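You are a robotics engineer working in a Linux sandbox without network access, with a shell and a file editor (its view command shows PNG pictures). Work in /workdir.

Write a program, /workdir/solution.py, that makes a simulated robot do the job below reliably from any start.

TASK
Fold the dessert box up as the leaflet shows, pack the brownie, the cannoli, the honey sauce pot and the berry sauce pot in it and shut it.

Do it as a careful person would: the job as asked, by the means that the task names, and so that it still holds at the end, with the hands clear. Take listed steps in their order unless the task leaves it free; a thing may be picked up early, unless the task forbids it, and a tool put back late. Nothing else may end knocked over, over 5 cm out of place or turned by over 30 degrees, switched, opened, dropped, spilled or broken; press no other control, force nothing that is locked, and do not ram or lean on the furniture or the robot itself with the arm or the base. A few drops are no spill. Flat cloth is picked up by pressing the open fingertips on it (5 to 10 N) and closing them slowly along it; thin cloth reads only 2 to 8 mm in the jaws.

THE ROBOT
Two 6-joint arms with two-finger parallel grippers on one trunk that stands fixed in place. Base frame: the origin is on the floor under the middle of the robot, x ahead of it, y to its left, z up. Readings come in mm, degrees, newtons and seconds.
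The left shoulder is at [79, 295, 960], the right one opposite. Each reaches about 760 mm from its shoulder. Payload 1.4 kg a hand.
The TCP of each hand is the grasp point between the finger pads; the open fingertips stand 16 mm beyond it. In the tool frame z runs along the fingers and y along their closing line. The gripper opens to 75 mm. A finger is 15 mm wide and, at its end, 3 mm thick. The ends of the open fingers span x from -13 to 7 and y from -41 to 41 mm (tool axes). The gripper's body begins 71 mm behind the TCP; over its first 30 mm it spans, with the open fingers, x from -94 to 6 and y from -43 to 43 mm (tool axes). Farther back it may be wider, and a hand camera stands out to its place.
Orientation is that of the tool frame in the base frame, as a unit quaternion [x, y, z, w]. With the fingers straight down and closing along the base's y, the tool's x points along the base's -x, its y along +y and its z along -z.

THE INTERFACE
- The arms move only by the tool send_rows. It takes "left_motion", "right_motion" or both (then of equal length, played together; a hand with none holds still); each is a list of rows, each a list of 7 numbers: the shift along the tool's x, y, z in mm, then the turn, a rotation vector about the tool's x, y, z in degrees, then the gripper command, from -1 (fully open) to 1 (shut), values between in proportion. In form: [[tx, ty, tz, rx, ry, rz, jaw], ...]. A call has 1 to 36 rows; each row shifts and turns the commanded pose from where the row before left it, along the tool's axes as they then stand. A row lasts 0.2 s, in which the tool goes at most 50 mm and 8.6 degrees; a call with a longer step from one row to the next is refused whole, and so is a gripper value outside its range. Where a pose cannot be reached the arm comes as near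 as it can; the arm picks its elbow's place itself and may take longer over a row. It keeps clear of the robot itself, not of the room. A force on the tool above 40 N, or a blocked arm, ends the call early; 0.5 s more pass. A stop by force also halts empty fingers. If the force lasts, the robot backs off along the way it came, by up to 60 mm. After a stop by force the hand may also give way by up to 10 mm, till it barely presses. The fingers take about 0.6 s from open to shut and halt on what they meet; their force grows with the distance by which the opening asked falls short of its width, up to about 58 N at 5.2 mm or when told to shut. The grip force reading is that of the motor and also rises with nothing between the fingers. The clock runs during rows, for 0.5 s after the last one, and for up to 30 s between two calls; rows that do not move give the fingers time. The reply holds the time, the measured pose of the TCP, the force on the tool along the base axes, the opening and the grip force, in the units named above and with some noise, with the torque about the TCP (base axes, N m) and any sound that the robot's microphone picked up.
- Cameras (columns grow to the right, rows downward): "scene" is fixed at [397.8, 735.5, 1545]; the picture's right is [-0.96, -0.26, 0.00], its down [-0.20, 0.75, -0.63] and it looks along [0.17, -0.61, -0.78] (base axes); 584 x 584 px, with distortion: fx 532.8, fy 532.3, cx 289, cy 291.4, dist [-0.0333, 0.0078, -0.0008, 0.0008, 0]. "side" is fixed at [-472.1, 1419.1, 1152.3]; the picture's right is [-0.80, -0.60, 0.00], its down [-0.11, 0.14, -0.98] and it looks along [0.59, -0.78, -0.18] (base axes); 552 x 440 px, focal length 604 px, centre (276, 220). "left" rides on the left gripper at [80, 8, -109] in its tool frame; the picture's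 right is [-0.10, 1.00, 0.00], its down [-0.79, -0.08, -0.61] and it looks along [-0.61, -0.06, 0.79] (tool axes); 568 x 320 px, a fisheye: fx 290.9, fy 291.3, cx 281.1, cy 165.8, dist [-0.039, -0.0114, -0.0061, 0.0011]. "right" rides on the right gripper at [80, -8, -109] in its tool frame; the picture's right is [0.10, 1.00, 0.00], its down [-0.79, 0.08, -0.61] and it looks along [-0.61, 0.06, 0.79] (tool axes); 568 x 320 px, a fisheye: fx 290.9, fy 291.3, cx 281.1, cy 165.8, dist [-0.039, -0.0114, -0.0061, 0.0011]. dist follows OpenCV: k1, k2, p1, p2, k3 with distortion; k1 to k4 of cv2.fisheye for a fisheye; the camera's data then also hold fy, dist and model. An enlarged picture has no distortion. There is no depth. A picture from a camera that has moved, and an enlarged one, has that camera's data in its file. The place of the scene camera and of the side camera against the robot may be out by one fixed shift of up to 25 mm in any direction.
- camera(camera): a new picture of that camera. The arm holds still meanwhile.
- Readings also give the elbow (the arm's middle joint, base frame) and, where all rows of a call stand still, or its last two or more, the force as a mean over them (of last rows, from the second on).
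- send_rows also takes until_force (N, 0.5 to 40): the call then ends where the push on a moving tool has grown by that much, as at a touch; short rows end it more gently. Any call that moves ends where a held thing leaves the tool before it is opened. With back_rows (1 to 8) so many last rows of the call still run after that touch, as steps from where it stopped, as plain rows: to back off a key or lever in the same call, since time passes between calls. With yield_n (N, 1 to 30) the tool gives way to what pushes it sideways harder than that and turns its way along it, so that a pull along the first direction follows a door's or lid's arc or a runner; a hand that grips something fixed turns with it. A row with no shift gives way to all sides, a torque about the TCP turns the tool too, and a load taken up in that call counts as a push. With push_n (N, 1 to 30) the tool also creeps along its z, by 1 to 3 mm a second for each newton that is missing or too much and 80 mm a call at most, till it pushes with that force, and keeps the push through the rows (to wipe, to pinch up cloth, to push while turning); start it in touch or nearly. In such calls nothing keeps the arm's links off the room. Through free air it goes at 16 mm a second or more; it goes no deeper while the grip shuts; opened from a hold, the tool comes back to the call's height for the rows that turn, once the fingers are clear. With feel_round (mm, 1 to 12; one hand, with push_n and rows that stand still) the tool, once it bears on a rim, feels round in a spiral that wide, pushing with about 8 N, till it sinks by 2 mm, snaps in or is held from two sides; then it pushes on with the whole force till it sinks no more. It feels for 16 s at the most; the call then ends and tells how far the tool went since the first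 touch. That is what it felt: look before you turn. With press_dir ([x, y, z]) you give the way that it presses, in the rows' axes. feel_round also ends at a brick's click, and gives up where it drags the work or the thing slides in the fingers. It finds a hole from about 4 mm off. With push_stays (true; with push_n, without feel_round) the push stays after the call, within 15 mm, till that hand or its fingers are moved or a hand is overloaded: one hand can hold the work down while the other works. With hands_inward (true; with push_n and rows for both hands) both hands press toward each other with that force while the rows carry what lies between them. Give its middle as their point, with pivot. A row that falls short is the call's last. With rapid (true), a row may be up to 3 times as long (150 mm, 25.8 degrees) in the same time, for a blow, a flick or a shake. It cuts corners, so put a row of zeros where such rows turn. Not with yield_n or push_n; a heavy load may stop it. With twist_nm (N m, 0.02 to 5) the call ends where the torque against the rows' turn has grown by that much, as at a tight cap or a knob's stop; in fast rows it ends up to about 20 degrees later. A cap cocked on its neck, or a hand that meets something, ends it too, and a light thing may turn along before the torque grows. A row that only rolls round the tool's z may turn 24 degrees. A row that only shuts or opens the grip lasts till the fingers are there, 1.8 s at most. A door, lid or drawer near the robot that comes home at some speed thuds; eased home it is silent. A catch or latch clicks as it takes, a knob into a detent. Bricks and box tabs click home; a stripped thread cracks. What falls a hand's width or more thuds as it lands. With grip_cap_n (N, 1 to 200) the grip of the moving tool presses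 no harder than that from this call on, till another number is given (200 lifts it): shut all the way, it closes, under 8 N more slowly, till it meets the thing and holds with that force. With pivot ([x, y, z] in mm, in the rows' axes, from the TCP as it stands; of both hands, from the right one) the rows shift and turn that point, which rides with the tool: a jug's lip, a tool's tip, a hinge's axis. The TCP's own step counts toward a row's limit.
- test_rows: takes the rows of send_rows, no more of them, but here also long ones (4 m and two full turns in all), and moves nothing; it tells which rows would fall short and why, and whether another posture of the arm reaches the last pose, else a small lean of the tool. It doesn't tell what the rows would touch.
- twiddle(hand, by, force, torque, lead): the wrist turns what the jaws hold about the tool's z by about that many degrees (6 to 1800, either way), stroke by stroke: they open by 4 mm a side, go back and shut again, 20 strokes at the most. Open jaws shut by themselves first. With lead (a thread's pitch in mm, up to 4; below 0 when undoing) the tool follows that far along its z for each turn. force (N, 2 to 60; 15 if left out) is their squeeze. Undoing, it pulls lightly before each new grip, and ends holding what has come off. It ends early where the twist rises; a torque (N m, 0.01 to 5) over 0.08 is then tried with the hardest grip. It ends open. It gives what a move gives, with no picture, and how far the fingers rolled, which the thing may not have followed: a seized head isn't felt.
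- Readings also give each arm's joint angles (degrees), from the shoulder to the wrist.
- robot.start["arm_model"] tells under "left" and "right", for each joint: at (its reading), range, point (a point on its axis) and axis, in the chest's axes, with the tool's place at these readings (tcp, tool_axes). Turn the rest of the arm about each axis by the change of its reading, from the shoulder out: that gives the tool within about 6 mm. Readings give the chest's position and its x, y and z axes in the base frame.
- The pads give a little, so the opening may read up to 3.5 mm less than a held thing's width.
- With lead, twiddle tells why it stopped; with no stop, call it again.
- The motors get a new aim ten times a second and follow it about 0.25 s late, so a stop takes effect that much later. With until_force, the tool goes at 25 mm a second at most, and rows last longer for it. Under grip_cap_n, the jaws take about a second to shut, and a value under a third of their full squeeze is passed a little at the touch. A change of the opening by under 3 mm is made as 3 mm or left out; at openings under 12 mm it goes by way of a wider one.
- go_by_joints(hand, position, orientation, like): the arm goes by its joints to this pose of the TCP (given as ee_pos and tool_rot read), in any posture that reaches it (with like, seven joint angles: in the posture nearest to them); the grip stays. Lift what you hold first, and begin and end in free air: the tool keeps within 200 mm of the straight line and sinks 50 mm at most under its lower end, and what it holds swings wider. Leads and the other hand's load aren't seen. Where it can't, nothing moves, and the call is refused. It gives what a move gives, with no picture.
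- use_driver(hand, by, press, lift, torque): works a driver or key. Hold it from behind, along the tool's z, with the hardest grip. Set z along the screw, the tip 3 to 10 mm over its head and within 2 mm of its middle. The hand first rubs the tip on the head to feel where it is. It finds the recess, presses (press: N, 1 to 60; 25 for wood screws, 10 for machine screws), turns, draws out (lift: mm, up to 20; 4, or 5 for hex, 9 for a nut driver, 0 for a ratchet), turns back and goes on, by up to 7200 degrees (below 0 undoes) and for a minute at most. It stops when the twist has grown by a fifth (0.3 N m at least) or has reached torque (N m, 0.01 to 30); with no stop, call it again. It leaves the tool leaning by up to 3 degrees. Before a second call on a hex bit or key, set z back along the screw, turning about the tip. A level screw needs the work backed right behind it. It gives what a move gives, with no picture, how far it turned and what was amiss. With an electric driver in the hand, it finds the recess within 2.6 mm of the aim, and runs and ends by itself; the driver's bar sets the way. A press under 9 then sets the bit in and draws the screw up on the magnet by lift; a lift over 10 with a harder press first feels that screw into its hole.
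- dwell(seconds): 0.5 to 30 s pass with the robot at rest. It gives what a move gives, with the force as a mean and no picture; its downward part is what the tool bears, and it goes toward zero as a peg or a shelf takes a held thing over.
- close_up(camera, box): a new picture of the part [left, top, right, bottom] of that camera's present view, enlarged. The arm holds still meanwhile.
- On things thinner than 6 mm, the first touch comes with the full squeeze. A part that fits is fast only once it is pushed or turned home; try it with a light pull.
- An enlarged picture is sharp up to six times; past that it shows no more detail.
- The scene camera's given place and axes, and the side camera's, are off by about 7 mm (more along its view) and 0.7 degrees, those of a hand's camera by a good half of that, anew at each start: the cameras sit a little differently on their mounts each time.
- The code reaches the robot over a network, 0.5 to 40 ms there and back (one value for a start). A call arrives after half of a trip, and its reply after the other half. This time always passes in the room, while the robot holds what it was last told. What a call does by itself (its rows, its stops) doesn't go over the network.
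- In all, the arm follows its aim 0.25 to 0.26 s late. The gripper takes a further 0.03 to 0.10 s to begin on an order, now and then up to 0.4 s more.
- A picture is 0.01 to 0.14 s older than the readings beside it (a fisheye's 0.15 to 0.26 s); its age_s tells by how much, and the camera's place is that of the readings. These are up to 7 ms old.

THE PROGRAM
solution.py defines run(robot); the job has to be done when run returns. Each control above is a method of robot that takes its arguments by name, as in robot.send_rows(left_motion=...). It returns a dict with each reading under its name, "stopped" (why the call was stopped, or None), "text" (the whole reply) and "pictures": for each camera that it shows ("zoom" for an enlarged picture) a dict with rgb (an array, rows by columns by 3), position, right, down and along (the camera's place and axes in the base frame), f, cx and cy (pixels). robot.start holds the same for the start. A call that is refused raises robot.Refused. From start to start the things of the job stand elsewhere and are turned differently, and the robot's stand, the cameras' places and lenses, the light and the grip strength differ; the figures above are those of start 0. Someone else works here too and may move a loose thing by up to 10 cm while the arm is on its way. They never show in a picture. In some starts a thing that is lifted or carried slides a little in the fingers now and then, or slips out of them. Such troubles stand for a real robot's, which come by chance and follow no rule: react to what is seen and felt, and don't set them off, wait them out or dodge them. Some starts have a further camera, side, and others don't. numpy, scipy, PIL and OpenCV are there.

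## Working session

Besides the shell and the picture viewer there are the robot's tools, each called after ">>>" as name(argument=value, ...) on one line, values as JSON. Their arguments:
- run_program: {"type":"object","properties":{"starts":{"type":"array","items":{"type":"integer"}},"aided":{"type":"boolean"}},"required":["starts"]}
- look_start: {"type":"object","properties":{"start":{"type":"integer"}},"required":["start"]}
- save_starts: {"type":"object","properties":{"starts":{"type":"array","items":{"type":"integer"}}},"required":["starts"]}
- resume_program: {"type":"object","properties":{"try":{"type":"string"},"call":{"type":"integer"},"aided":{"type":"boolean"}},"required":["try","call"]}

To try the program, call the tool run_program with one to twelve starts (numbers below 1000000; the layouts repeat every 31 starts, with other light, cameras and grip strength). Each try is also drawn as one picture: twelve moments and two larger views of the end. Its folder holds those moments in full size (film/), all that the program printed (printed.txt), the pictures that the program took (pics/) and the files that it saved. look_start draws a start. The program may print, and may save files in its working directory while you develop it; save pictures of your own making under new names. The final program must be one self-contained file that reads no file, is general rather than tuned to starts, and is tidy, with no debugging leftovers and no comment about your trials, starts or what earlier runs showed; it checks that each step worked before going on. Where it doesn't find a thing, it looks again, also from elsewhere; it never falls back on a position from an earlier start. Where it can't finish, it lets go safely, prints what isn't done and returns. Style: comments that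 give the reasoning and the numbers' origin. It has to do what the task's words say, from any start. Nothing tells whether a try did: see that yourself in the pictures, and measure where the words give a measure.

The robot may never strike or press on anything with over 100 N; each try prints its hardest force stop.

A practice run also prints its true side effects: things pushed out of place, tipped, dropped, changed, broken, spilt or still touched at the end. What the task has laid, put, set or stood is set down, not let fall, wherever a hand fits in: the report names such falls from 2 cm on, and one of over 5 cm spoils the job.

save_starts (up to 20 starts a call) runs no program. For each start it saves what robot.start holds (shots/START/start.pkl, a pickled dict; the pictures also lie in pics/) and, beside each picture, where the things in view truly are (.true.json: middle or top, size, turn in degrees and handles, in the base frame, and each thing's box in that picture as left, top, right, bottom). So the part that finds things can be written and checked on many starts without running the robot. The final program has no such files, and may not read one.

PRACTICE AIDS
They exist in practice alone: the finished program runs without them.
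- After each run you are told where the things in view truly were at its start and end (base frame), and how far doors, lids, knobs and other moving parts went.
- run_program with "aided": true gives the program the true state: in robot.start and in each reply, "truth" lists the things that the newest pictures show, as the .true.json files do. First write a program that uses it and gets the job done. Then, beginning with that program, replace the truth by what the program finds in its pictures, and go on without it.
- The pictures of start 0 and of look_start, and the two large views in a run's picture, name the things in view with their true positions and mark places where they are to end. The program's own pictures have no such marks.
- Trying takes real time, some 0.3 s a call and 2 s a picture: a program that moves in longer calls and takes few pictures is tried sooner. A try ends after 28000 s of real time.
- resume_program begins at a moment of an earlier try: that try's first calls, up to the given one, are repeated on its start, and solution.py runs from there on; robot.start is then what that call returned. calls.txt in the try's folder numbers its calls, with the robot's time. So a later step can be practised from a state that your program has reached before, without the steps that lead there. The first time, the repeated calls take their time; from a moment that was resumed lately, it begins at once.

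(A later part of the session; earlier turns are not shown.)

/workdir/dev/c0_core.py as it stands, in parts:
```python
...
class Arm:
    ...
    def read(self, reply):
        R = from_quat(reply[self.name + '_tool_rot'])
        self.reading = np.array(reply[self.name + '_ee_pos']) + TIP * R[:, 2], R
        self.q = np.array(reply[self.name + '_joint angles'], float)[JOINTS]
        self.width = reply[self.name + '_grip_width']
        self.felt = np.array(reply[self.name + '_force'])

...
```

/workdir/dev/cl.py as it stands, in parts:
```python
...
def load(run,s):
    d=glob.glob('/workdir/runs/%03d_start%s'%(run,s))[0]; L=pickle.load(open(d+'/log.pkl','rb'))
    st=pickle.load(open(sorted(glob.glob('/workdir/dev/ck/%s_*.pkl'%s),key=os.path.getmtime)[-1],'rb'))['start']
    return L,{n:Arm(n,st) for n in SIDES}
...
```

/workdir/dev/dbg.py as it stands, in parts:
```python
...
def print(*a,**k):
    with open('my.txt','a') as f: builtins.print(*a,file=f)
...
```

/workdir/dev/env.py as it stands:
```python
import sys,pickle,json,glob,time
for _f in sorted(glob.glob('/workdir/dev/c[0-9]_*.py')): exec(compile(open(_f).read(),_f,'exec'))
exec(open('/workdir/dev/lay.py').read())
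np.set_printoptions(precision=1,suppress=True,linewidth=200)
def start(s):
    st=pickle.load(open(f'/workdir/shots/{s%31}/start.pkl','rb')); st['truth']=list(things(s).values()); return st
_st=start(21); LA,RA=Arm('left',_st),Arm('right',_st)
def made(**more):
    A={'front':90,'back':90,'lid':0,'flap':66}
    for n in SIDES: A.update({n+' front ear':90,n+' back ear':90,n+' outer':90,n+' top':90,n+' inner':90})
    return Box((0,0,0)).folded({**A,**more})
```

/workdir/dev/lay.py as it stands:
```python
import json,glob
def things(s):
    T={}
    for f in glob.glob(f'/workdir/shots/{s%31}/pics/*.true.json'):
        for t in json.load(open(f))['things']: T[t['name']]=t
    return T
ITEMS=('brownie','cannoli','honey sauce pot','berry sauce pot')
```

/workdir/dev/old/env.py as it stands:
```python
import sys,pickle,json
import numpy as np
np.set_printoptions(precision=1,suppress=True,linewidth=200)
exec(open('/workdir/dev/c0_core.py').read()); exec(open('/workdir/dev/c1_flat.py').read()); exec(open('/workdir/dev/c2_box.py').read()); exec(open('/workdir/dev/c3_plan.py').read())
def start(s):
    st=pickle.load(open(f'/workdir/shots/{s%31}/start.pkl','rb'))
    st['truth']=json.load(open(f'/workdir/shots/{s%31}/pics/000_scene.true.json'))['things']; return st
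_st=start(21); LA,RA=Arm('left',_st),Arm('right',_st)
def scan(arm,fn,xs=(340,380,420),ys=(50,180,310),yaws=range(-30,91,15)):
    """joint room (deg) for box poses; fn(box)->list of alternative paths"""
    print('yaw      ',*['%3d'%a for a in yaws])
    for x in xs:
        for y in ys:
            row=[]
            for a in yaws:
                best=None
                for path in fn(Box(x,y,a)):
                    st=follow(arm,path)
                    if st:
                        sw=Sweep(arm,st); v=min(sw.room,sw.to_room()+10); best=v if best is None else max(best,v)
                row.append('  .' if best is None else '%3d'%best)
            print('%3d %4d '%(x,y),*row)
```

```bash
cd /workdir; cat dev/c5_see.py; cat dev/dbg.py; cat dev/my.sh; ls runs | tail -30
```

```text
# ---------------------------------------------------------------- looking

class Looker(Planner):
    """Takes the pictures, and keeps the knowledge of the box up to date."""

    def __init__(self, robot):
        super().__init__(robot)
        self.fixed = {name: View(robot.start['pictures'][name]) for name in ('scene', 'side') if name in robot.start['pictures']}
        self.mounts = {}    # of each fixed camera: how its true place differs from the given one
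        self.parting = {}   # of each camera: the tint between card and table
        self.locked = set()     # the side walls that have clicked home
        self.wares = {}     # of each thing seen: its foot and heading

    def enlarged(self, name, middle, half):
        """A picture from a fixed camera of what lies within `half` of a point."""
        whole = self.fixed[name]
        pixel, size = whole.project(middle), np.array(whole.rgb.shape[1::-1])
        half = half * whole.f[0] / np.linalg.norm(middle - whole.p) * size / size[0]
        corners = np.r_[np.clip(pixel - half, 0, size - 40), np.clip(pixel + half, 40, size)]
        view = View(self.robot.close_up(camera=name, box=corners.tolist())['pictures']['zoom'])
        if name in self.mounts:
            shift, W = self.mounts[name]
            view.p, view.R = view.p + shift, W @ view.R
        view.name = name
        return view

    def viewpoints(self, arm, count=6):
        """Postures, as unlike as can be, from which the hand's camera sees the blank."""
        rng, box = np.random.default_rng(0), self.box
        heading, options = azimuth(box.p - arm.points[0]), []
        for _ in range(300):
            R = rot(Z, heading) @ turn([rng.uniform(-30, 30), rng.uniform(-40, 15), 0]) @ rot(Z, rng.uniform(-85, 85)) @ DOWN
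            sight = R @ arm.mount[1][:, 2]
            camera = box([rng.uniform(-40, 80), rng.uniform(-100, 100), 0]) - sight * rng.uniform(260, 330)
            p = camera - R @ arm.mount[0]
            if p[2] > TABLE + 90 and camera[2] > TABLE + 130 and 230 < p[0] < box.p[0] + 120 and sight[2] < -0.55:
                q = arm.solve(p, R, arm.goal)
                if q is not None and arm.room(q) > 8 and Sweep(arm, [(q, 75, NO_FORCE)]).to_room(None, 45) > 20:
                    options.append(q)
        chosen = sorted(options, key=lambda q: np.abs(q - arm.goal).max())[:1]
        while len(chosen) < min(count, len(options)):
            chosen.append(max(options, key=lambda q: min(np.linalg.norm((q - c) * [1, 1, 1, 1, 1, 0.6]) for c in chosen)))
        return chosen

    def survey(self, arm, postures, views):
        """Add pictures of the blank from these postures to those by which the arm is calibrated."""
        while postures:
            q = postures.pop(int(np.argmin([np.abs(q - arm.goal).max() for q in postures])))
            self.swing(arm, [q], wait=2)
            view = self.look(arm)
            if fit_camera(view, self.box, (40, 25, 16, 8, 4, 3) if len(views) < 2 else (12, 6, 3)):
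                views.append(view)
                calibrate(arm, views, self.box)
        self.swing(arm, [arm.solve(*parked(arm), arm.goal)])

    def look_round(self):
        """Find the blank, calibrate arms and cameras against it, and map the table."""
        for arm in self.arms:
            arm.errors = np.zeros(len(ERRORS))
        first = [self.look(arm) for arm in self.arms]
        self.move({arm: [parked(arm)] for arm in self.arms}, 240)
        scene = View(self.robot.camera(camera='scene')['pictures']['scene'])
        self.box, self.mounts = find_blank(first + [scene]), {}
        if self.box is None:
            raise Failed('the blank is not in sight')
        # The right hand looks first and last; if the blank is moved meanwhile, its pictures disagree.
        views, postures = {arm: [] for arm in self.arms}, self.viewpoints(self.right)
        self.survey(self.right, postures[:3], views[self.right])
        self.survey(self.left, self.viewpoints(self.left), views[self.left])
        enlarged = [self.enlarged(name, self.box([90, 0, 0]), 330) for name in self.fixed]
        self.survey(self.right, postures[3:], views[self.right])
        if any(len(views[arm]) < 4 or calibrate(arm, views[arm], self.box) > 2.5 for arm in self.arms):
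            raise Failed('the pictures of the blank disagree')
        # The first guess of the blank's place is some cm out, which both arms' errors have taken up.
        for _ in range(2):
            errors = np.mean([arm.errors for arm in self.arms], 0)
            xy = (self.box.p - MIDDLE - errors[6:9]) @ rot(Z, errors[11]) + MIDDLE
            self.box = Box((*xy[:2], self.box.place[2] - errors[11]))
            for arm in self.arms:
                calibrate(arm, views[arm], self.box)
        seen = [view for arm in self.arms for view in views[arm]]
        for view in seen:
            view.p, view.R = camera_place(view, view.arm.errors)
        self.parting = {arm.name: np.median([view.parting for view in views[arm]]) for arm in self.arms}
        for view in enlarged:
            p, R = view.p, view.R
            if fit_camera(view, self.box, (50, 30, 16, 8, 4, 3), (15, 0.7)):
                self.mounts[view.name], self.parting[view.name] = (view.p - p, view.R @ R.T), view.parting
        if 'scene' in self.mounts:
            shift, W = self.mounts['scene']
            scene.p, scene.R, scene.parting = scene.p + shift, W @ scene.R, self.parting['scene']
            seen.append(scene)
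        self.table = Table(np.any([sort_colours(from_above(view), view.parting)[0] for view in seen], 0), self.box)

    def watch(self, arm, point, distance, around=0, dip=48):
        """A picture of a point from this hand, from about that far round from the side of the arm's
        base and that steeply. The point comes to lie between the tips of the open fingers."""
        def path(option):
            heading, down, roll = option
            sight = rot(Z, heading) @ rot(Y, down) @ X
            R = rot(sight, roll) @ leaning(heading, 57 - down)
            return [(point - distance * sight - R @ arm.mount[0], R, 75, NO_FORCE)]
        heading = azimuth(point - arm.points[0]) + around
        options = [(abs(a) / 8 + abs(d) / 5 + abs(roll) / 15, (heading + a, dip + d, roll))
                   for a in (0, -20, 20, -40, 40) for d in (0, 12, 24) for roll in (0, -30, 30)]
        plan = self.choose(arm, options, path, resting(self.other(arm)), [self.box])
        if plan.score < 0:
            return None
        self.travel(arm, path(plan.option)[0], wait=2)
        return self.look(arm)

    def evidence(self, view):
        balls = [arm_balls(arm, arm.q, arm.width) for arm in self.arms]
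        return Evidence(view, self.parting[view.name], [np.concatenate(part) for part in zip(*balls)])

    def sense(self, moved=(), stay=False):
        """Fit the box to the fixed cameras' pictures. While something is in doubt, a free hand goes
        to look as well, unless the hands must stay. A side flap goes by its outer wall's name."""
        believed, flaps = self.box, [name.replace('outer', part) for name in moved for part in ('top', 'inner')]
        fixed = ['floor'] + [name for name in PANELS if name.split()[0] in self.locked and 'wing' not in name]
        fixed += ['front', 'back'] if self.locked else ['front'] if self.grip else []
        loose = [name for name, angle in believed.angles.items() if name not in fixed and (
            name in [*moved, *flaps] or abs(angle) > 3 or name in UPPER and believed.angles['back'] > 20)]
        free = sorted((arm for arm in self.arms if not (stay or self.busy(arm))), key=lambda arm: resting(arm).to_box(believed))
        from_hands = []
        for arm, around in [(arm, around) for around in (-25, 25) for arm in free][:2] + [(None, None)]:
            evidence = from_hands + [self.evidence(self.enlarged(name, self.box([20, 0, 60]), 240 if self.locked else 290))
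                                     for name in self.mounts]
            self.box, leads = fit_box(evidence, believed, moved, loose)
            if agreement(evidence, self.box) < 0.47:     # a right fit has about 0.63, a wrong one 0.3
                self.box, leads = max((self.box, leads), fit_box(evidence, believed, moved, loose, 114),
                                      key=lambda fit: agreement(evidence, fit[0]))
                leads['floor'] *= agreement(evidence, self.box) > 0.47
            doubtful = min(leads, key=leads.get)
            if leads[doubtful] > (3 if doubtful == 'floor' else 5) or not arm:
                break
            point = self.box.on(doubtful, EDGES[doubtful][0].mean(0))
            view = self.watch(arm, (point + self.box([0, 0, 60])) / 2, 350, around * arm.side)
            from_hands += [self.evidence(view)] if view else []
        if self.grip:
            self.grip.at = self.box.tip(self.grip.arm)[int(self.grip.wall == 'front')]

    def approach(self, arm, pose):
        """Travel to a pose by the box, and make sure that nobody has moved the box meanwhile."""
        self.travel(arm, pose)
        believed = self.box
        self.sense(stay=True)
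        if np.linalg.norm(self.box.place - believed.place) > 15:
            raise Failed('the box has been moved')
        self.box = believed

    def spot(self, name, view, middle, reach):
        """Note where this thing shows in a picture. Where it is expected, a fainter likeness will do."""
        score, foot, heading = find_ware(view, self.parting[view.name], name, middle, reach)
        found = score > WARES[name].likeness * (0.7 if reach < 40 else 1) and self.box.distance(foot[None], ['floor']) > 15
        if found:
            self.wares[name] = foot, heading
        return found

    def find(self, names):
        """Find these things in the right arm's reach: by the scene camera, then by looking round with that hand."""
        arm, wanted = self.right, set(names)
        area = np.array([470, -200, TABLE])
        for side in self.arms:
            self.park(side)
        for place in (None, 'known', (0, 0), (0, 160), (0, -160), (130, 0), (-110, 0)):
            if place is None:
                view = self.enlarged('scene', area, 330) if 'scene' in self.mounts else None
            else:
                known = np.mean([foot for foot, _ in self.wares.values()] or [area], 0)
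                view = self.watch(arm, known if place == 'known' else area + [*place, 0], 330, 0, 62)
            wanted -= {name for name in wanted if view and self.spot(name, view, area, 330)}
            if not wanted:
                return
        raise Failed('not in sight: ' + ', '.join(wanted))


# ================================================================ development harness
import pickle, os, time, glob, sys, traceback
np.set_printoptions(precision=1, suppress=True, linewidth=200)
SH={'front wall':'F','back wall':'B','right front ear':'rfe','left front ear':'lfe','right back ear':'rbe','left back ear':'lbe','right outer wall':'rO','left outer wall':'lO','right wall top':'rT','left wall top':'lT','right inner wall':'rI','left inner wall':'lI','lid':'lid','tuck flap':'tuck','right lid wing':'rw','left lid wing':'lw'}
LONG={'F':'front','B':'back','lid':'lid','tuck':'flap'}
for n in ('left','right'): LONG.update({n[0]+k:n+' '+v for k,v in dict(fe='front ear',be='back ear',O='outer',T='top',I='inner',w='wing').items()})
SHORT={v:k for k,v in LONG.items()}
import builtins
def print(*a,**k):
    with open('my.txt','a') as f: builtins.print(*a,file=f)
def startno(): return int(re.findall(r'start(\d+)',os.getcwd())[-1])
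def pack_view(v):
    d={k:x for k,x in v.__dict__.items() if k not in('smooth','arm','rgb') and not k.startswith('_')}; d['png']=cv2.imencode('.png',v.rgb)[1]
    if hasattr(v,'arm'): d['name']=v.arm.name
    return d
class Proxy:
    def __init__(s,robot): s.r=robot; s.n=0; s.start=robot.start; s.Refused=robot.Refused; s.things={}; s.angles={}; s.when={}; s.log=[]; s.t=robot.start.get('time_s',0); s.job=None; s.take(robot.start)
    def take(s,r):
        for t in r.get('truth',[]):
            s.things[t['name']]=t
            if 'now' in t and t['name'][12:] in SH: k=LONG[SH[t['name'][12:]]]; s.angles[k]=t['now']; s.when[k]=s.n
    def __getattr__(s,k):
        f=getattr(s.r,k)
        def g(**kw):
            s.n+=1; r=f(**kw); s.take(r); s.t=r.get('time_s',s.t)
            if 'left_ee_pos' in r and s.job:
                fr=sys._getframe(1); names=[]
                while fr: names.append((fr.f_code.co_name,fr.f_lineno)); fr=fr.f_back
                where=[n for n in names if n[0] not in('send','move','swing','push','dwell','settle')][:2]; b=s.things.get('dessert box',{})
                s.log.append(dict(n=s.n,t=s.t,where=where,angles=dict(s.angles),box=(*b.get('centre',()),b.get('yaw',0)+90,b.get('tilt')),believed=s.job.box and s.job.box.place,T=s.job.T,
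                    wares={k:(*s.things[k]['centre'],s.things[k]['yaw'],s.things[k].get('tilt')) for k in WARES if k in s.things},
                    r={k:v for k,v in r.items() if k not in('pictures','truth','text')},arms={a.name:(a.goal,a.force,a.gap,a.errors) for a in s.job.arms}))
                extra=[x for x in r['text'].split('\n') if x and not x.startswith(('left_','right_','chest','time_s','left joints','right joints','stops so far','truth'))]
                if extra: print('  !!',s.n,where[0][0],*[e[:110] for e in extra])
            return r
        return g
class Lab(Job):
    TRUTH=True; DATA=True; STOP=None
    def __init__(s,robot):
        s.no=startno(); px=Proxy(robot); s.index=0; s.T=np.zeros(3); s.count=0; s.aided='truth' in robot.start
        if px.t>0.01:
            fs=[f for f in sorted(glob.glob('/workdir/dev/ck/%d_*.pkl'%s.no),key=os.path.getmtime) if abs(float(f.split('_')[-1][:-4])-px.t)<0.3]
            ck=pickle.load(open(fs[-1],'rb')); cur=px.start; px.start=ck.pop('start'); Job.__init__(s,px); s.reply=cur; px.n=ck.pop('n'); px.angles={**ck.pop('true_angles'),**px.angles}
            for a in s.arms: a.__dict__.update(ck.pop(a.name)); a.read(cur)
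            s.box=Box(*ck.pop('box')); s.table=Table.__new__(Table); s.table.__dict__.update(ck.pop('table')); g=ck.pop('grip')
            if g: s.grip=Grip.__new__(Grip); s.grip.__dict__.update(g); s.grip.arm=getattr(s,g['arm'])
            s.__dict__.update(ck)
        else: Job.__init__(s,px)
        px.job=s
    def state(s):
        ck={k:v for k,v in s.__dict__.items() if k not in('robot','left','right','arms','reply','fixed','box','table','grip','aided','no') and not k.startswith('_')}
        ck.update(n=s.robot.n,true_angles=s.robot.angles,box=(s.box.place,s.box.angles),table=s.table and s.table.__dict__,grip=s.grip and {**s.grip.__dict__,'arm':s.grip.arm.name},**{a.name:dict(a.__dict__) for a in s.arms})
        return ck
    def mark(s):
        s.dwell(0.5); os.makedirs('/workdir/dev/ck',exist_ok=True)
        pickle.dump({**s.state(),'start':s.robot.start},open('/workdir/dev/ck/%d_%d_%.1f.pkl'%(s.no,s.index,s.robot.t),'wb')); pickle.dump(s.robot.log,open('log.pkl','wb'))
        return 'call %d t%.0f'%(s.robot.n,s.robot.t)
    def ours(s,xy,yaw): return (*(rot(Z,s.T[2])@(np.array([*xy[:2],TABLE])-MIDDLE)+MIDDLE)[:2]+s.T[:2],yaw+s.T[2])
    def true_box(s):
        b=s.robot.things['dessert box']; return Box(s.ours(b['centre'],b['yaw']+90),{**s.box.angles,**{k:v for k,v in s.robot.angles.items() if s.robot.when.get(k,-9)>=s._n0}})
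    def true_ware(s,name):
        t=s.robot.things[name]; x,y,yaw=s.ours(t['centre'],t['yaw']); return np.array([x,y,t['foot_top_z'][0]]),yaw
    def record(s,kind,views,**more):
        if not s.DATA: return
        st=s.state(); st.pop('table'); s.count+=1
        pickle.dump(dict(kind=kind,views=[pack_view(v) for v in views],state=st,things=dict(s.robot.things),age={k:s.robot.n-v for k,v in s.robot.when.items()},**more),open('see%03d.pkl'%s.count,'wb'))
    def look_round(s):
        t=time.process_time(); Job.look_round(s)
        if s.aided:
            b=s.robot.things['dessert box']; s.T=np.array([0,0,s.box.place[2]-b['yaw']-90.]); s.T[:2]=s.box.place[:2]-s.ours(b['centre'],0)[:2]
        print('found',s.box.place,'T',s.T,'edge',s.table.edge,list(s.mounts),'cpu %.0f'%(time.process_time()-t))
        cv2.imwrite('table.png',np.uint8(np.clip(s.table.field*2+100,0,255))[::-1,::-1])
    def survey(s,arm,postures,views):
        Job.survey(s,arm,postures,views)
        if len(views)>3: s.record('survey',views)
    def evidence(s,view): s._views.append(view); return Job.evidence(s,view)
    def sense(s,moved=(),stay=False):
        s._n0=s.robot.n; prior=s.box; s._views=[]; t=time.process_time(); fits=[]; g=globals(); real=g['fit_box']
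        def spy(*a): out=real(*a); fits.append((a,out)); return out
        g['fit_box']=spy
        try: Job.sense(s,moved,stay)
        finally: g['fit_box']=real
        (ev,_,_,loose,*wide),(_,leads)=fits[-1]; box=s.box; true=s.true_box() if s.aided else box; who=sys._getframe(1).f_code.co_name; fresh=lambda k:s.robot.when.get(k,-9)>=s.robot.n-len(s.mounts)
        s.box=prior; s.record('sense',[e.view for e in ev],creases=list(moved),loose=loose,true=(true.place,true.angles),got=(box.place,box.angles)); s.box=box
        def bend(b,k): return b.angles[k]+(b.angles[k.replace('inner','top')] if 'inner' in k else 0)
        show=[k for k in PANELS if k!='floor' and 'top' not in k and (k.replace('inner','outer') in moved or abs(bend(box,k)-bend(prior,k))>9 or fresh(k) and abs(bend(true,k)-bend(box,k))>9)]
        err=box.place-true.place; off=box.place-prior.place
        if who!='approach' or show or np.abs(err).max()>4 or np.abs(off).max()>6:
            print(' ',s.count,who,'(%d,%d,%d)'%tuple(box.place),'off(%d,%d,%d)'%tuple(off.round()),'ERR(%d,%d,%d)'%tuple(err.round()) if np.abs(err*[1,1,2]).max()>4 else '',
              *['%s=%.0f%s'%(SHORT[k],bend(box,k),'[%.0f%s]'%(bend(true,k),'?'*(not fresh(k))) if abs(bend(true,k)-bend(box,k))>6 else '') for k in show],
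              'h%d'%(len(ev)-len(s.mounts))*(len(ev)>len(s.mounts)),'WIDE'*len(wide),'lead%.0f'%min(leads.values())*bool(min(leads.values())<5),*([s.mark()] if who=='attempt' else []))
    def spot(s,name,view,middle,reach):
        res=[]; g=globals(); real=g['find_ware']
        def spy(*a): out=real(*a); res.append(out); return out
        g['find_ware']=spy
        try: ok=Job.spot(s,name,view,middle,reach)
        finally: g['find_ware']=real
        sc,foot,yaw=res[-1]; true=s.true_ware(name) if s.aided and name in s.robot.things else (foot,yaw); m=90 if name=='brownie' else 180
        if getattr(s,'_last',None) is not view: s._last=view; s.record('find',[view],name=name,true={k:s.true_ware(k) for k in WARES if s.aided and k in s.robot.things})
        print('   spot',s.count,name[:5],view.name,'%.2f'%sc,'' if ok else 'NO',foot is not None and (foot-true[0]).round(),'' if 'pot' in name or foot is None else round((yaw-true[1]+m/2)%m-m/2))
        return ok
    def site(s,liked,rate):
        sc={}
        def r(b): v=rate(b); sc[tuple(b.place)]=v[0]; return v
        out=Job.site(s,liked,r)
        if np.abs(out[0]-s.box.place).max()>1: print('  site (%d,%d,%d) %.0f/%.0f n%d'%(*out[0],sc[tuple(out[0])],s.table.room_for(s.box.at(out[0])),len(sc)))
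        return out
    def best(s,plan):
        if plan.score<0: print('  [%s %.0f]'%(sys._getframe(1).f_code.co_name,plan.score))
        return Job.best(s,plan)
def run(robot):
    job=LAB(robot); steps=list(job.steps())
    try:
        for job.index in range(job.index,len(steps)):
            name,step=steps[job.index]
            if job.STOP==name: return
            print('#',name,flush=True); step()
        print('DONE'); job.finish()
    except (Failed,robot.Refused) as why: print('STOPPED',why); job.finish()
    except Exception: print(traceback.format_exc()[-900:])
    finally: pickle.dump(job.robot.log,open('log.pkl','wb'))
LAB=Lab
#!/bin/bash
# my.sh run start [from-heading]
f=/workdir/runs/$(printf %03d $1)_start$2/my.txt; echo "== $2"
sed -n "/^# ${3:-the}/,\$p" $f | sed 's/the commanded pose is now the.*//; s/(the readings are.*//; s/\[ */[/g; s/  */ /g; s/\. / /g; s/\.\]/]/g; s/off \[-\?[01] -\?[01] -\?[01]\] //; s/ until box//; s/stopped in row/row/' | grep -v '^trying again: row' | cut -c1-${W:-130} | uniq
068_start3
068_start6
068_start9
069_start33
070_start35
071_start33
071_start35
071_start36
071_start38
071_start39
071_start41
071_start42
071_start44
071_start46
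071_start47
071_start49
071_start51
072_start44
073_start62
073_start63
073_start65
073_start68
073_start71
073_start74
073_start76
073_start79
073_start81
073_start83
073_start85
073_start88
```

```bash
cd /workdir; W=150 dev/my.sh 73 79 "the right wall"; W=150 dev/my.sh 73 62 | head -40
```

```text
== 79
# the right wall
 site (405,215,-4) 17/33 n3
 17 release (403,214,-4) off(-2,-1,0) F=57 h1 
 18 approach (402,214,-4) off(-1,0,0) F=37[59] lw=-12[0] 
 19 arrange (412,208,-5) off(7,-7,-2) 
 20 attempt (412,210,-5) off(1,2,0) rbe=95 h1 call 186 t356
 21 attempt (415,212,-4) off(3,2,1) rfe=90 h1 call 203 t384
 !! 206 lift_side row 5 (right hand): the force on the tool passed its limit at 40 N 
 22 attempt (429,216,-6) off(14,4,-2) ERR(-1,0,-3) F=85[70] B=69[89] lbe=-22[-34] rO=89[0?] rI=153[0?] rw=-16[0?] h2 WIDE lead0 call 219 t421
 site (425,130,-1) 10/58 n58
 23 arrange (427,134,-1) off(2,5,-1) B=84 rO=101 rI=189 rw=-0 
 [roll_side -1]
 24 attempt (430,133,-2) off(3,-2,-1) rfe=79 rbe=84[76] rO=3 rI=-2 call 244 t475
 site (405,195,-4) 13/33 n2
 25 arrange (406,195,-3) off(1,1,0) 
 26 attempt (403,194,-4) off(0,-2,-2) rfe=95 rbe=94 rO=52 rI=58 call 264 t513
 site (410,110,-1) 11/43 n9
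 27 arrange (415,112,-1) off(6,2,0) 
 !! 274 roll_side row 14 (right hand): the held thing left the tool; 
 !! 275 roll_side row 6 (right hand): the held thing left the tool; 
 !! 280 roll_side heard: click, click
 28 attempt (420,115,0) off(5,3,1) rO=90 rI=180 call 284 t554
# the left wall
 29 release (421,114,0) off(1,-1,0) 
 31 arrange (421,119,0) off(0,5,0) 
 32 attempt (421,119,0) off(0,0,1) lbe=92 call 314 t599
 33 attempt (420,119,1) off(-1,0,0) lfe=83 h1 call 331 t628
 34 attempt (427,122,1) off(2,0,0) lfe=74 lO=50 lI=58 call 346 t652
 !! 351 roll_side row 15 (left hand): the held thing left the tool; 
 !! 354 roll_side heard: click, click
 35 attempt (434,114,-2) off(7,-9,-4) lO=90 lI=180 call 358 t674
# leaning the lid back
 36 attempt (433,114,-2) off(0,0,0) lid=-12 call 369 t692
# packing the brownie
 37 release (436,115,-3) off(3,1,-1) 
 spot 38 berry scene 0.90 [1 -5 0] 
 spot 38 canno scene 0.61 NO [-157 -4 0] 9
 spot 38 honey scene 0.96 [1 -4 0] 
 spot 38 brown scene 0.39 NO [190 -188 -12] -29
 spot 39 canno right 0.45 NO [-163 -6 0] 73
 spot 39 brown right 0.73 [2 -4 0] -1
 spot 40 canno right 0.48 NO [-160 -9 0] -89
 spot 41 canno right 0.08 NO [-71 -223 0] 85
 spot 42 canno right 0.00 NO [-257 -38 0] 7
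 spot 43 canno right 0.55 NO [-3 5 0] -13
 spot 44 canno right 0.46 NO [-161 -9 0] 77
trying again: not in sight: cannoli
 45 attempt (436,115,-3) off(0,0,0) call 392 t729
 spot 46 berry scene 0.90 [1 -5 0] 
 spot 46 canno scene 0.61 NO [-157 -4 0] 9
 spot 46 honey scene 0.96 [1 -3 0] 
 spot 46 brown scene 0.34 NO [108 -189 -12] 29
 spot 47 canno right 0.47 NO [4 -15 0] 7
 spot 47 brown right 0.70 [2 -4 0] -1
 spot 48 canno right 0.48 NO [-158 -8 0] -89
 spot 49 canno right 0.10 NO [-67 -226 0] 75
 spot 50 canno right 0.14 NO [-436 34 0] -13
 spot 51 canno right 0.58 NO [-1 4 0] -7
 spot 52 canno right 0.47 NO [-161 -8 0] 79
trying again: not in sight: cannoli
 53 attempt (436,115,-3) off(0,0,0) call 409 t756
 spot 54 berry scene 0.90 [1 -5 0] 
 spot 54 canno scene 0.61 NO [-157 -5 0] 9
 spot 54 honey scene 0.96 [1 -4 0] 
 spot 54 brown scene 0.40 NO [166 -169 0] -41
 spot 55 canno right 0.47 NO [11 -29 0] 15
 spot 55 brown right 0.64 [2 2 0] -1
 spot 56 canno right 0.48 NO [-157 -8 0] -89
 spot 57 canno right 0.19 NO [47 166 0] 89
 spot 58 canno right 0.00 NO [-255 -38 0] 7
 spot 59 canno right 0.58 NO [0 5 0] -5
 spot 60 canno right 0.46 NO [-162 -8 0] 77
trying again: not in sight: cannoli
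 61 attempt (436,115,-3) off(0,0,0) call 426 t783
 spot 62 berry scene 0.90 [1 -5 0] 
 spot 62 canno scene 0.61 NO [-157 -4 0] 9
 spot 62 honey scene 0.96 [1 -4 0] 
 spot 62 brown scene 0.40 NO [166 -169 0] -41
 spot 63 canno right 0.46 NO [5 -18 0] 17
 spot 63 brown right 0.67 [3 -2 0] -3
 spot 64 canno right 0.48 NO [-157 -8 0] -89
 spot 65 canno right 0.10 NO [-70 -222 0] 85
 spot 66 canno right 0.14 NO [-436 35 0] -13
 spot 67 canno right 0.56 NO [-1 5 0] -7
 spot 68 canno right 0.47 NO [-160 -8 0] 79
trying again: not in sight: cannoli
 69 attempt (436,115,-3) off(0,0,0) call 443 t809
 spot 70 berry scene 0.90 [1 -5 0] 
 spot 70 canno scene 0.61 NO [-157 -4 0] 9
 spot 70 honey scene 0.96 [1 -4 0] 
 spot 70 brown scene 0.33 NO [103 -187 -12] -43
 spot 71 canno right 0.47 NO [11 -29 0] 15
 spot 71 brown right 0.69 [1 -4 0] 3
 spot 72 canno right 0.48 NO [-157 -8 0] -89
 spot 73 canno right 0.10 NO [-70 -222 0] 85
 spot 74 canno right 0.15 NO [-436 33 0] -13
 spot 75 canno right 0.57 NO [-1 5 0] -7
 spot 76 canno right 0.49 NO [-160 -8 0] 79
trying again: not in sight: cannoli
 77 attempt (436,115,-3) off(0,0,0) call 460 t836
 spot 78 berry scene 0.90 [1 -5 0] 
 spot 78 canno scene 0.61 NO [-157 -4 0] 9
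 spot 78 honey scene 0.96 [1 -4 0] 
 spot 78 brown scene 0.39 NO [189 -189 -12] -29
 spot 79 canno right 0.46 NO [11 -30 0] 17
 spot 79 brown right 0.70 [2 -3 0] 1
 spot 80 canno right 0.48 NO [-158 -8 0] -89
 spot 81 canno right 0.19 NO [45 166 0] 87
 spot 82 canno right 0.15 NO [-437 33 0] -13
 spot 83 canno right 0.56 NO [-1 5 0] -7
 spot 84 canno right 0.47 NO [-161 -9 0] 77
trying again: not in sight: cannoli
 85 attempt (436,115,-3) off(0,0,0) call 477 t862
STOPPED it did not take in 6 tries
== 62
# the front wall
 [raise_front -9]
trying again: the front wall has not come up
 5 attempt (503,243,7) off(19,-10,-2) F=8 call 51 t91
 [raise_front -inf]
trying again: no posture keeps clear
 6 attempt (502,243,7) off(0,0,0) F=9 call 55 t94
 [raise_front -inf]
trying again: no posture keeps clear
 7 attempt (502,243,7) off(0,0,0) F=8 call 59 t98
 [raise_front -inf]
trying again: no posture keeps clear
 8 attempt (502,243,7) off(0,0,0) F=8 call 63 t102
 [raise_front -inf]
trying again: no posture keeps clear
drawing back: the left hand cannot draw back
 9 attempt (502,243,7) off(0,0,0) F=8 call 66 t104
 [raise_front -inf]
trying again: no posture keeps clear
drawing back: the left hand cannot draw back
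 10 attempt (502,243,7) off(0,0,0) F=8 call 69 t106
STOPPED it did not take in 6 tries
drawing back: the left hand cannot draw back
```

```bash
cd /workdir; cat dev/lg.py dev/cl.py dev/wings.py; cat dev/fake.py | head -80
```

```text
"""lg.py run start first last [l|r|lr] [finger dir e.g. -x]: per-call log in the true box frame"""
exec(open('/workdir/dev/env.py').read())
d=glob.glob('/workdir/runs/%03d_start%s'%(int(sys.argv[1]),sys.argv[2]))[0]; L=pickle.load(open(d+'/log.pkl','rb')); a,b=int(sys.argv[3]),int(sys.argv[4]); hands=sys.argv[5] if len(sys.argv)>5 else 'lr'
fin={'-x':-X,'x':X,'y':Y,'-y':-Y}.get(sys.argv[6]) if len(sys.argv)>6 else None
SHORT={'front':'F','back':'B','lid':'lid','flap':'tk'}
for n in SIDES: SHORT.update({n+' '+v:n[0]+k for k,v in dict(fe='front ear',be='back ear',O='outer',T='top',I='inner',w='wing').items()})
T=L[-1].get('T')
if T is None: T=np.array([float(v) for v in re.search(r'T \[(.*?)\]',open(d+'/printed.txt').read())[1].split()])
st=start(int(sys.argv[2])); sp=glob.glob('/workdir/dev/ck/%s_*.pkl'%sys.argv[2]); st=pickle.load(open(sp[0],'rb'))['start'] if sp else st
A={n:Arm(n,st) for n in SIDES}; prev={}; pb=None; I=lambda v:'('+','.join('%d'%round(x) for x in v)+')'
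for e in L:
    if e['n']<a-1 or e['n']>b: continue
    t=e['box']; box=Box((*(rot(Z,T[2])@(np.array([*t[:2],TABLE])-MIDDLE)+MIDDLE)[:2]+T[:2],t[3]+T[2])); out='%d %.0f %s:%d '%(e['n'],e['t'],*e['where'][0])
    for n,arm in A.items():
        if n[0] not in hands: continue
        arm.goal,arm.force,arm.gap,arm.errors=e['arms'][n]; arm.read(e['r']); g=arm.true(arm.goal)
        out+='%s%s e%s/%d f%s F%s w%.0f '%(n[0].upper(),I(box.tip(arm,fin)),I((arm.pose()[0]-g[0])@box.R),np.linalg.norm(rotvec(arm.pose()[1]@g[1].T)),I(arm.force[:3]@box.R),I(arm.felt@box.R),arm.width)
    cur='box%s%s'%(I(box.place),' t%s'%t[4] if t[4] else '')
    if cur!=pb: out+=cur
    pb=cur; out+=''.join(' %s=%.0f'%(SHORT[k],v) for k,v in e['angles'].items() if abs(v-prev.get(k,v))>1.5)
    for k,v in e['angles'].items():
        if abs(v-prev.get(k,1e9))>1.5: prev[k]=v
    if e['n']>=a: print(out)
"""cl.py run start first last l|r [panels,]: clearance of the arm's balls (as read) from the true box"""
exec(open('/workdir/dev/env.py').read())
def load(run,s):
    d=glob.glob('/workdir/runs/%03d_start%s'%(run,s))[0]; L=pickle.load(open(d+'/log.pkl','rb'))
    st=pickle.load(open(sorted(glob.glob('/workdir/dev/ck/%s_*.pkl'%s),key=os.path.getmtime)[-1],'rb'))['start']
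    return L,{n:Arm(n,st) for n in SIDES}
def state(e,A,T):
    t=e['box']; box=Box((*(rot(Z,T[2])@(np.array([*t[:2],TABLE])-MIDDLE)+MIDDLE)[:2]+T[:2],t[3]+T[2])).folded(e['angles'])
    for n,arm in A.items(): arm.goal,arm.force,arm.gap,arm.errors=e['arms'][n]; arm.read(e['r'])
    return box
import os
I=lambda v:'('+','.join('%d'%round(x) for x in v)+')'
if __name__=='__main__' and sys.argv[0].endswith('cl.py'):
    L,A=load(int(sys.argv[1]),sys.argv[2]); arm=A['left' if sys.argv[5]=='l' else 'right']; P=sys.argv[6].split(',') if len(sys.argv)>6 else list(PANELS)
    for e in L:
        if not int(sys.argv[3])<=e['n']<=int(sys.argv[4]): continue
        box=state(e,A,L[-1]['T']); c,r=arm_balls(arm,arm.q,arm.width); p,R=arm.pose(); hb=hand_balls(arm.width,arm.side)
        D=sorted((((box.distance(c,[n])-r)[r>4]).min(),n,np.flatnonzero(r>4)[((box.distance(c,[n])-r)[r>4]).argmin()]) for n in P)[:2]
        print(e['n'],e['where'][0][0],'z',I(100*R[:,2]@box.R),'x',I(100*R[:,0]@box.R),'room %.0f'%arm.room(arm.q),*['%s %.0f %s@%s'%(n,d,I(hb[i]) if i<len(hb) else 'link%d'%(i-len(hb)),I(box.local(c[i]))) for d,n,i in D])
"""wings.py run: each wing fold, the far fingertip in the true box frame"""
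exec(open('/workdir/dev/env.py').read())
I=lambda v:'('+','.join('%d'%round(x) for x in v)+')'
for d in sorted(glob.glob('/workdir/runs/0%s_start*'%sys.argv[1])):
    no=d.split('start')[-1]; L=pickle.load(open(d+'/log.pkl','rb')); fs=glob.glob('/workdir/dev/ck/%s_*.pkl'%no)
    if not fs: continue
    st=pickle.load(open(fs[0],'rb'))['start']; A={n:Arm(n,st) for n in SIDES}; T=L[-1]['T']; runs=[]; cur=None
    for e in L:
        if e['where'][0][0]!='fold_wing': cur=None; continue
        if cur is None: cur=[]; runs.append(cur)
        cur.append(e)
    for r in runs[:int(sys.argv[2])]:
        n='left' if r[0]['arms']['left'][2]==50 else 'right'; arm=A[n]; lines=sorted({e['where'][0][1] for e in r}); out=[]; b0=None; lid=None
        for e in [[e for e in r if e['where'][0][1]<=lines[0]+1][-1]]+[e for e in r if e['where'][0][1] in (lines[0]+2,lines[0]+3)]:
            t=e['box']; box=Box((*(rot(Z,T[2])@(np.array([*t[:2],TABLE])-MIDDLE)+MIDDLE)[:2]+T[:2],t[3]+T[2])); b0=b0 or box
            arm.goal,arm.force,arm.gap,arm.errors=e['arms'][n]; arm.read(e['r']); tip=box.tip(arm,-X)*[1,arm.side,1]; mv=b0.local(box([64,arm.side*92,0]))-[64,arm.side*92,0]
            out.append('%s%s w%.0f%s'%(I(tip),'m'+I(mv[:2]*[1,arm.side])if np.abs(mv).max()>2 else '',e['angles'][n+' wing'],' L%.0f'%e['angles']['lid'] if e['angles']['lid']!=lid else '')); lid=e['angles']['lid']
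        print(no,n[0],'OK ' if r[-1]['angles'][n+' wing']>90 else 'BAD',*out)
"""Ideal kinematic stand-in: fake.py [v] starts... ; catches reach and planning errors."""
exec(open('/workdir/dev/env.py').read())
from scipy.spatial.transform import Rotation as Rot
import traceback,os
V='v' in sys.argv
STIFF_REAL=STIFF
class R:
    class Refused(Exception): pass
    def __init__(s,st): s.start=st; s.a={h:Arm(h,st) for h in SIDES}; s.r=dict(st); s.r['text']='time_s'; s.r['stopped']=None; s.n=0
    def send_rows(s,**k):
        s.r=dict(s.r); s.n+=1; s.r['text']=''; fr=sys._getframe(); names=[]
        while fr: names.append(fr.f_code.co_name); fr=fr.f_back
        where=[n for n in names if n not in('send_rows','send','move','swing','push')][:2]
        for h,a in s.a.items():
            rows=k.get(h+'_motion')
            if not rows: continue
            p=np.array(s.r[h+'_ee_pos']); Q=from_quat(s.r[h+'_tool_rot']); n=len(rows); assert n<=36
            for w in rows:
                assert np.linalg.norm(w[:3])<=50 and np.linalg.norm(w[3:6])<=8.6
                p=p+Q@w[:3]; Q=Q@turn(w[3:6]); q=a.solve(p+16*Q[:,2],Q,a.q)
                if q is None: print('  FAKE unreachable',h,where)
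                else: a.q=q
                if where[0]=='travel':
                    sw=Sweep(a,[(a.q,20,NO_FORCE)]); J=s.job; d=(sw.to_box(J.box),sw.to_room(J.table),sw.to_arm(resting(J.other(getattr(J,h))))+10)
                    if min(d)<0 and s.warn!=s.n: s.warn=s.n; print('  FAKE travel',h,where,np.round(d))
            s.r[h+'_ee_pos']=list(p); s.r[h+'_tool_rot']=list(Rot.from_matrix(Q).as_quat()); s.r[h+'_joint angles']=list(np.insert(a.q,2,0)); w=(1-rows[-1][6])*37.5
            if w<1:
                if where[0]=='take': w=2.2 if sys._getframe(3).f_locals['grip'].wall=='front' else 9
                elif where[0]=='curl': w=[55,55,3,3,3][min(4,sys._getframe(3).f_locals.get('count',0))]
                elif 'pack' in names and 'arrange' not in names and h=='right': w=WARES[[f for f in traceback.walk_stack(None) if f[0].f_code.co_name=='pack'][0][0].f_locals['name']].width
                elif s.job.grip and s.job.grip.arm.name==h or 'raise_back' in names or 'raise_front' in names: w=2.2
            s.r[h+'_grip_width']=w
            if 'roll_side' in names and k.get('grip_cap_n')==8: s.r['text']='click click'
        s.r['time_s']+=0.2*n+0.5; return s.r
    warn=0
    def go_by_joints(s,**k): return s.r
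    def dwell(s,seconds): s.r['time_s']+=seconds; return s.r
Arm.missing=lambda s:np.zeros(3)
Arm.pose=lambda s:s.true(s.goal)[:2]
EDGE=[340,190,240,190,240,240,240,290,190,190,190,290,290,290,340,190,290,340,240,240,290,240,340,240,190,240,290,240,290,290,240]
def fake_table(s,box):
    st=start(s); T=things(s); vs=[View(st['pictures'][c]) for c in ('scene','left','right')]; vs=[v for v in vs if fit_camera(v,box)]
    blue=np.any([sort_colours(from_above(v),v.parting)[0] for v in vs],0)
    c,h,br=[np.array(T[k]['centre'][:2]) for k in('cannoli','honey sauce pot','brownie')]; yaw=T['cannoli']['yaw']; u=np.array([-sin(yaw),cos(yaw)]); u*=np.sign(u@(h-c)); mid=c+u*112
    x,y=GRID[...,0],GRID[...,1]; d=GRID[...,:2]-mid; board=(np.abs(d@u)<154)&(np.abs(d@[u[1],-u[0]])<74); e=EDGE[s%31]
    blue=(blue|((x<e+390)&(y>mid[1]-100)&(y<box.p[1]+330))|((x<e+330)&(y>-300))|((x<e+490)&(y>mid[1]+150)&(y<box.p[1]+200)))&~board&(x>=e)
    return Table(blue,box)
class FJ(Job):
    def look_round(s):
        t=things(s.no)['dessert box']; s.box=Box((*t['centre'][:2],t['yaw']+90)); s.move({a:[parked(a)] for a in s.arms},240); s.table=fake_table(s.no,s.box); s.mounts={'scene':0}
    def sense(s,creases=(),stay=False):
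        if s.box.angles['back']>92 and 'back' not in creases: s.expect({'back':88})
    def look(s,arm): return None
    def enlarged(s,*a): return 1
    def spot(s,name,*a):
        t=things(s.no)[name]; s.wares[name]=np.array([*t['centre'][:2],752.]),t['yaw']; s.mounts={'scene':0}; return True
    def site(s,liked,rate):
        t=time.time(); sc={}
        def r(b):
            v=rate(b); sc[tuple(b.place)]=v[0]
            if V: print('   ',b.place,round(max(v[0],-99)),round(s.table.room_for(b)),'%.1fs'%(time.time()-t))
            return v
        out=Job.site(s,liked,r); v=sc[tuple(out[0])]; room=s.table.room_for(s.box.at(out[0]))
        if V or v<2 or room<10 or np.abs(out[0]-s.box.place).max()>1: s.log.append('%s(%d,%d,%d):%.0f/%.0f n%d'%(s.stepname,*out[0],v,room,len(sc)))
        return out
    def best(s,plan):
        if plan.score<0: s.log.append('[%s %.0f]'%(sys._getframe(1).f_code.co_name,plan.score))
        return Job.best(s,plan)
    def take(s,g): s.log.append(g.arm.name[0].upper()); Job.take(s,g)
    def carry(s,w):
        m=min(map(s.table.room_for,w))
        if m<2: s.log.append('{route %.0f}'%m)
        Job.carry(s,w)
def go(no):
    r=R(start(no)); r.job=j=FJ(r); j.no=no; j.log=[]; t=time.time()
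    for name,step in j.steps():
        j.stepname=''.join(w[0] for w in name.split() if w!='the')
        if V: print(name,flush=True)
        try: step()
        except Failed as e: j.log.append('FAILED %s: %s'%(name,e)); break
```

```bash
cd /workdir; ls runs/073_start79 | head -20; ls runs/073_start79/pics | wc -l; ls runs/073_start79/film; cat dev/c4_wares.py; python3 - <<'E'
exec(open('/workdir/dev/env.py').read())
L=pickle.load(open('/workdir/runs/073_start79/log.pkl','rb'))
prev=None
for e in L:
    cur={k:tuple(np.round(np.array(v[:4],float))) for k,v in e['wares'].items()}
    if prev is None or any(np.abs(np.array(cur[k])-prev.get(k,cur[k])).max()>2 for k in cur):
        print(e['n'],e['where'],cur); prev=cur
E
```

```text
calls.txt
film
film.png
log.pkl
my.txt
pics
printed.txt
see001.pkl
see002.pkl
see003.pkl
see004.pkl
see005.pkl
see006.pkl
see007.pkl
see008.pkl
see009.pkl
see010.pkl
see011.pkl
see012.pkl
see013.pkl
326
00_0s.png
01_31s.png
02_59s.png
03_102s.png
04_156s.png
05_196s.png
06_270s.png
07_345s.png
08_483s.png
09_665s.png
10_740s.png
11_865s.png


# ---------------------------------------------------------------- the things to pack

BOARD = 12      # height of the board that the things stand on
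# Length, width and height; the jaws' gap and squeeze (soft food dents from 7 N); the place in the box,
# clear of where the wings and the tuck flap come down; and the likeness that other things do not reach.
Ware = namedtuple('Ware', 'length width height gap squeeze slot likeness')
WARES = {'brownie': Ware(50, 46, 20, 70, 4, (30, 36), 0.45),
         'cannoli': Ware(86, 27, 22, 46, 4, (32, -36), 0.62),
         'honey sauce pot': Ware(44, 44, 21, 70, 6, (-29, 35), 0.72),
         'berry sauce pot': Ware(44, 44, 21, 70, 6, (-29, -35), 0.6)}


def ware_balls(name, foot, heading):
    ware = WARES[name]
    half = (ware.length - ware.width) / 2 * rot(Z, heading)[:, 0]
    return np.array([(*foot + 11 * Z + k * half, ware.width / 2) for k in (-1, 0, 1)])


def clasp(foot, heading, tilt, lean, gap):
    """The fingers on both sides of a thing, their tips 5 to 8 mm above what it stands on. They
    are tilted towards `heading`, across which they close, and lean to the left of it."""
    R = rot(Z, heading) @ rot(X, lean) @ leaning(0, tilt)
    return foot + (11.5 if lean else 13) * Z + 6.5 * R[:, 2], R, gap, NO_FORCE


def pack_path(box, name, tilt, gap):
    """In over the front wall and down to the thing's place. The hand's body is 100 mm deep, so it
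    is tilted to stay off the lid. The cannoli comes down midway between the brownie and the wall."""
    x, y = WARES[name].slot
    if name == 'cannoli':
        way = [(0, y - 5, 74), (22, y - 5, 34), (x, y - 5, 9), (x, y, 0)]
        return [clasp(box(np.add(p, CARD * Z)), box.place[2] + 90, tilt, -20, gap) for p in way]
    way = ([(-5, 74, 36), (20, 34, 36), (x, 9, 36), (x, 0, 36)] if x > 0 else
           [(x + 4, 74, 26), (x + 2, 40, 21), (x, 9, 17), (x, 0, 17)])
    return [clasp(box([x, y, CARD + z]), box.place[2], tilt, 0, gap) for x, z, tilt in way]


def ramp(value, low, high):
    return np.clip((value - low) / (high - low), 0, 1)


def ware_colours(name, colour, parting):
    """How well each spot of a map suits this thing (0 to 1), and how well the ground round it: the
    brown board or the table. Colours count against the board's, which takes out the camera's cast.
    The pots' lids may glare nearly white; the brownie differs from the board only by its sugar."""
    level = np.log(colour + 5, dtype=np.float32)
    warm = parting - tint(colour)
    board = (warm > 0.4) & (warm < 1.3) & (np.abs(level @ [0.5, -1, 0.5] - 0.03) < 0.13) & (colour[..., 1] > 25)
    around = cv2.blur(np.dstack([level, np.ones_like(level[..., 0])]) * board[..., None], (81, 81))
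    red, green, blue = np.moveaxis(level - around[..., :3] / (around[..., 3:] + 1e-6), -1, 0)
    purple = (red + blue) / 2 - green
    if name == 'brownie':
        grain = np.sqrt(np.abs(cv2.cornerMinEigenVal(cv2.GaussianBlur(colour[..., 1], (0, 0), 0.8), 5)))
        suits = ramp(grain / np.percentile(np.r_[grain[board], 99], 35), 1.8, 3.5) * ramp(warm, 0.15, 0.3) * ramp(-np.abs(purple), -0.2, -0.1)
        suits *= ramp(-green, -0.6, -0.4) * ramp(green, -0.9, -0.6) * ramp(blue - green, -0.2, -0.08)
    elif name == 'berry sauce pot':
        suits = ramp(purple, -0.06, 0) * ramp(-warm, -0.45, -0.3) * np.maximum(ramp(green, 0.2, 0.4), ramp(purple, 0.1, 0.2))
    else:
        suits = np.maximum(ramp(green, 0.2, 0.4) * ramp(warm, 0.15, 0.3), ramp(green - blue, 0.12, 0.3)) * ramp(-purple, -0.08, 0)
    return np.float32(suits), np.float32((board | sort_colours(colour, parting)[0]) * (1 - suits))


def find_ware(view, parting, name, middle, reach, headings=range(0, 180, 10)):
    """Where within reach of a point the thing's top is best filled by its looks and has bare ground
    round it. Gives how well (0 to 1), its foot, and the heading of its long side."""
    ware, cell, best = WARES[name], 1 if reach < 20 else 2, (0, None, None)
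    rise = ware.height / 2 if name == 'cannoli' else ware.height
    line = np.arange(-reach - 60, reach + 61, cell)
    grid = np.stack(np.broadcast_arrays(middle[0] + line[:, None], middle[1] + line, TABLE + BOARD + rise), -1)
    suits, ground = ware_colours(name, from_above(view, grid), parting)
    slant = (view.p - middle)[:2] / (view.p[2] - grid[0, 0, 2])        # the foot shows shifted towards the camera

    def filled(points):
        shape = np.zeros((2 * (70 // cell) + 1,) * 2, np.uint8)
        return cv2.fillConvexPoly(shape, cv2.convexHull(np.int32((points[:, ::-1] / cell + 70 // cell) * 16)), 1, shift=4)
    for heading in [0] if 'pot' in name else headings:
        if 'pot' in name:
            top = ware.width / 2 * np.array([(cos(a), sin(a)) for a in range(0, 360, 15)])
        else:
            top = np.array(list(product((-0.5, 0.5), repeat=2))) * (ware.length, ware.width) @ rot(Z, heading)[:2, :2].T
        whole = filled(np.vstack([top, 0.9 * top + (2 * rise - ware.height + 3) * slant]))
        ring = cv2.dilate(whole, cv2.getStructuringElement(cv2.MORPH_ELLIPSE, (16 // cell + 1,) * 2)) - whole
        inner = slice(60 // cell, -60 // cell)
        fit = np.prod([cv2.filter2D(v, -1, np.float32(k / k.sum()))[inner, inner] for v, k in ((suits, filled(top)), (ground, ring))], 0)
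        if fit.max() > best[0]:
            best = fit.max(), grid[inner, inner].reshape(-1, 3)[fit.argmax()] - rise * Z, heading
    score, foot, heading = best
    if score and cell > 1:
        return find_ware(view, parting, name, foot, 10, heading + np.arange(-10, 11, 2))
    if score:       # a thing that has slipped may stand on the table itself
        circle = foot + 40 * np.array([(cos(a), sin(a), 0) for a in range(0, 360, 15)])
        if sort_colours(from_above(view, circle[None]), parting)[0].mean() > 0.6:
            foot = foot - BOARD * np.r_[slant, 1]
    return score, foot, heading
3 [('look_round', 1566), ('look_round', 2402)] {'brownie': (np.float64(575.0), np.float64(-166.0), np.float64(762.0), np.float64(-98.0)), 'cannoli': (np.float64(650.0), np.float64(-156.0), np.float64(763.0), np.float64(-86.0)), 'honey sauce pot': (np.float64(500.0), np.float64(-130.0), np.float64(762.0), np.float64(-90.0)), 'berry sauce pot': (np.float64(435.0), np.float64(-185.0), np.float64(762.0), np.float64(-90.0))}
222 [('carry', 1791), ('arrange', 1851)] {'brownie': (np.float64(585.0), np.float64(-183.0), np.float64(762.0), np.float64(-91.0)), 'cannoli': (np.float64(658.0), np.float64(-164.0), np.float64(763.0), np.float64(-78.0)), 'honey sauce pot': (np.float64(506.0), np.float64(-158.0), np.float64(762.0), np.float64(-83.0)), 'berry sauce pot': (np.float64(449.0), np.float64(-221.0), np.float64(762.0), np.float64(-83.0))}
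241 [('roll_side', 2079), ('attempt', 1708)] {'brownie': (np.float64(585.0), np.float64(-185.0), np.float64(762.0), np.float64(-90.0)), 'cannoli': (np.float64(658.0), np.float64(-165.0), np.float64(763.0), np.float64(-78.0)), 'honey sauce pot': (np.float64(506.0), np.float64(-161.0), np.float64(762.0), np.float64(-82.0)), 'berry sauce pot': (np.float64(449.0), np.float64(-223.0), np.float64(762.0), np.float64(-82.0))}
```

```bash
cd /workdir; cat dev/env.py; python3 - <<'E'
exec(open('/workdir/dev/env.py').read())
ims=[]
for k in (38,39,43,47):
    d=pickle.load(open('/workdir/runs/073_start79/see%03d.pkl'%k,'rb'))
    im=cv2.imdecode(d['views'][0]['png'],1)[...,::-1]
    im=cv2.resize(im,(int(im.shape[1]*400/im.shape[0]),400)); ims.append(im); print(im.shape)
W=max(ims[0].shape[1]+ims[1].shape[1],ims[2].shape[1]+ims[3].shape[1])
out=np.zeros((800,W,3),np.uint8)
a=np.hstack(ims[:2]); b=np.hstack(ims[2:]); out[:400,:a.shape[1]]=a; out[400:,:b.shape[1]]=b
cv2.imwrite('/tmp/a.png',out)
E
```

```text
import sys,pickle,json,glob,time
for _f in sorted(glob.glob('/workdir/dev/c[0-9]_*.py')): exec(compile(open(_f).read(),_f,'exec'))
exec(open('/workdir/dev/lay.py').read())
np.set_printoptions(precision=1,suppress=True,linewidth=200)
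def start(s):
    st=pickle.load(open(f'/workdir/shots/{s%31}/start.pkl','rb')); st['truth']=list(things(s).values()); return st
_st=start(21); LA,RA=Arm('left',_st),Arm('right',_st)
def made(**more):
    A={'front':90,'back':90,'lid':0,'flap':66}
    for n in SIDES: A.update({n+' front ear':90,n+' back ear':90,n+' outer':90,n+' top':90,n+' inner':90})
    return Box((0,0,0)).folded({**A,**more})
(400, 400, 3)
(400, 710, 3)
(400, 710, 3)
(400, 710, 3)
```

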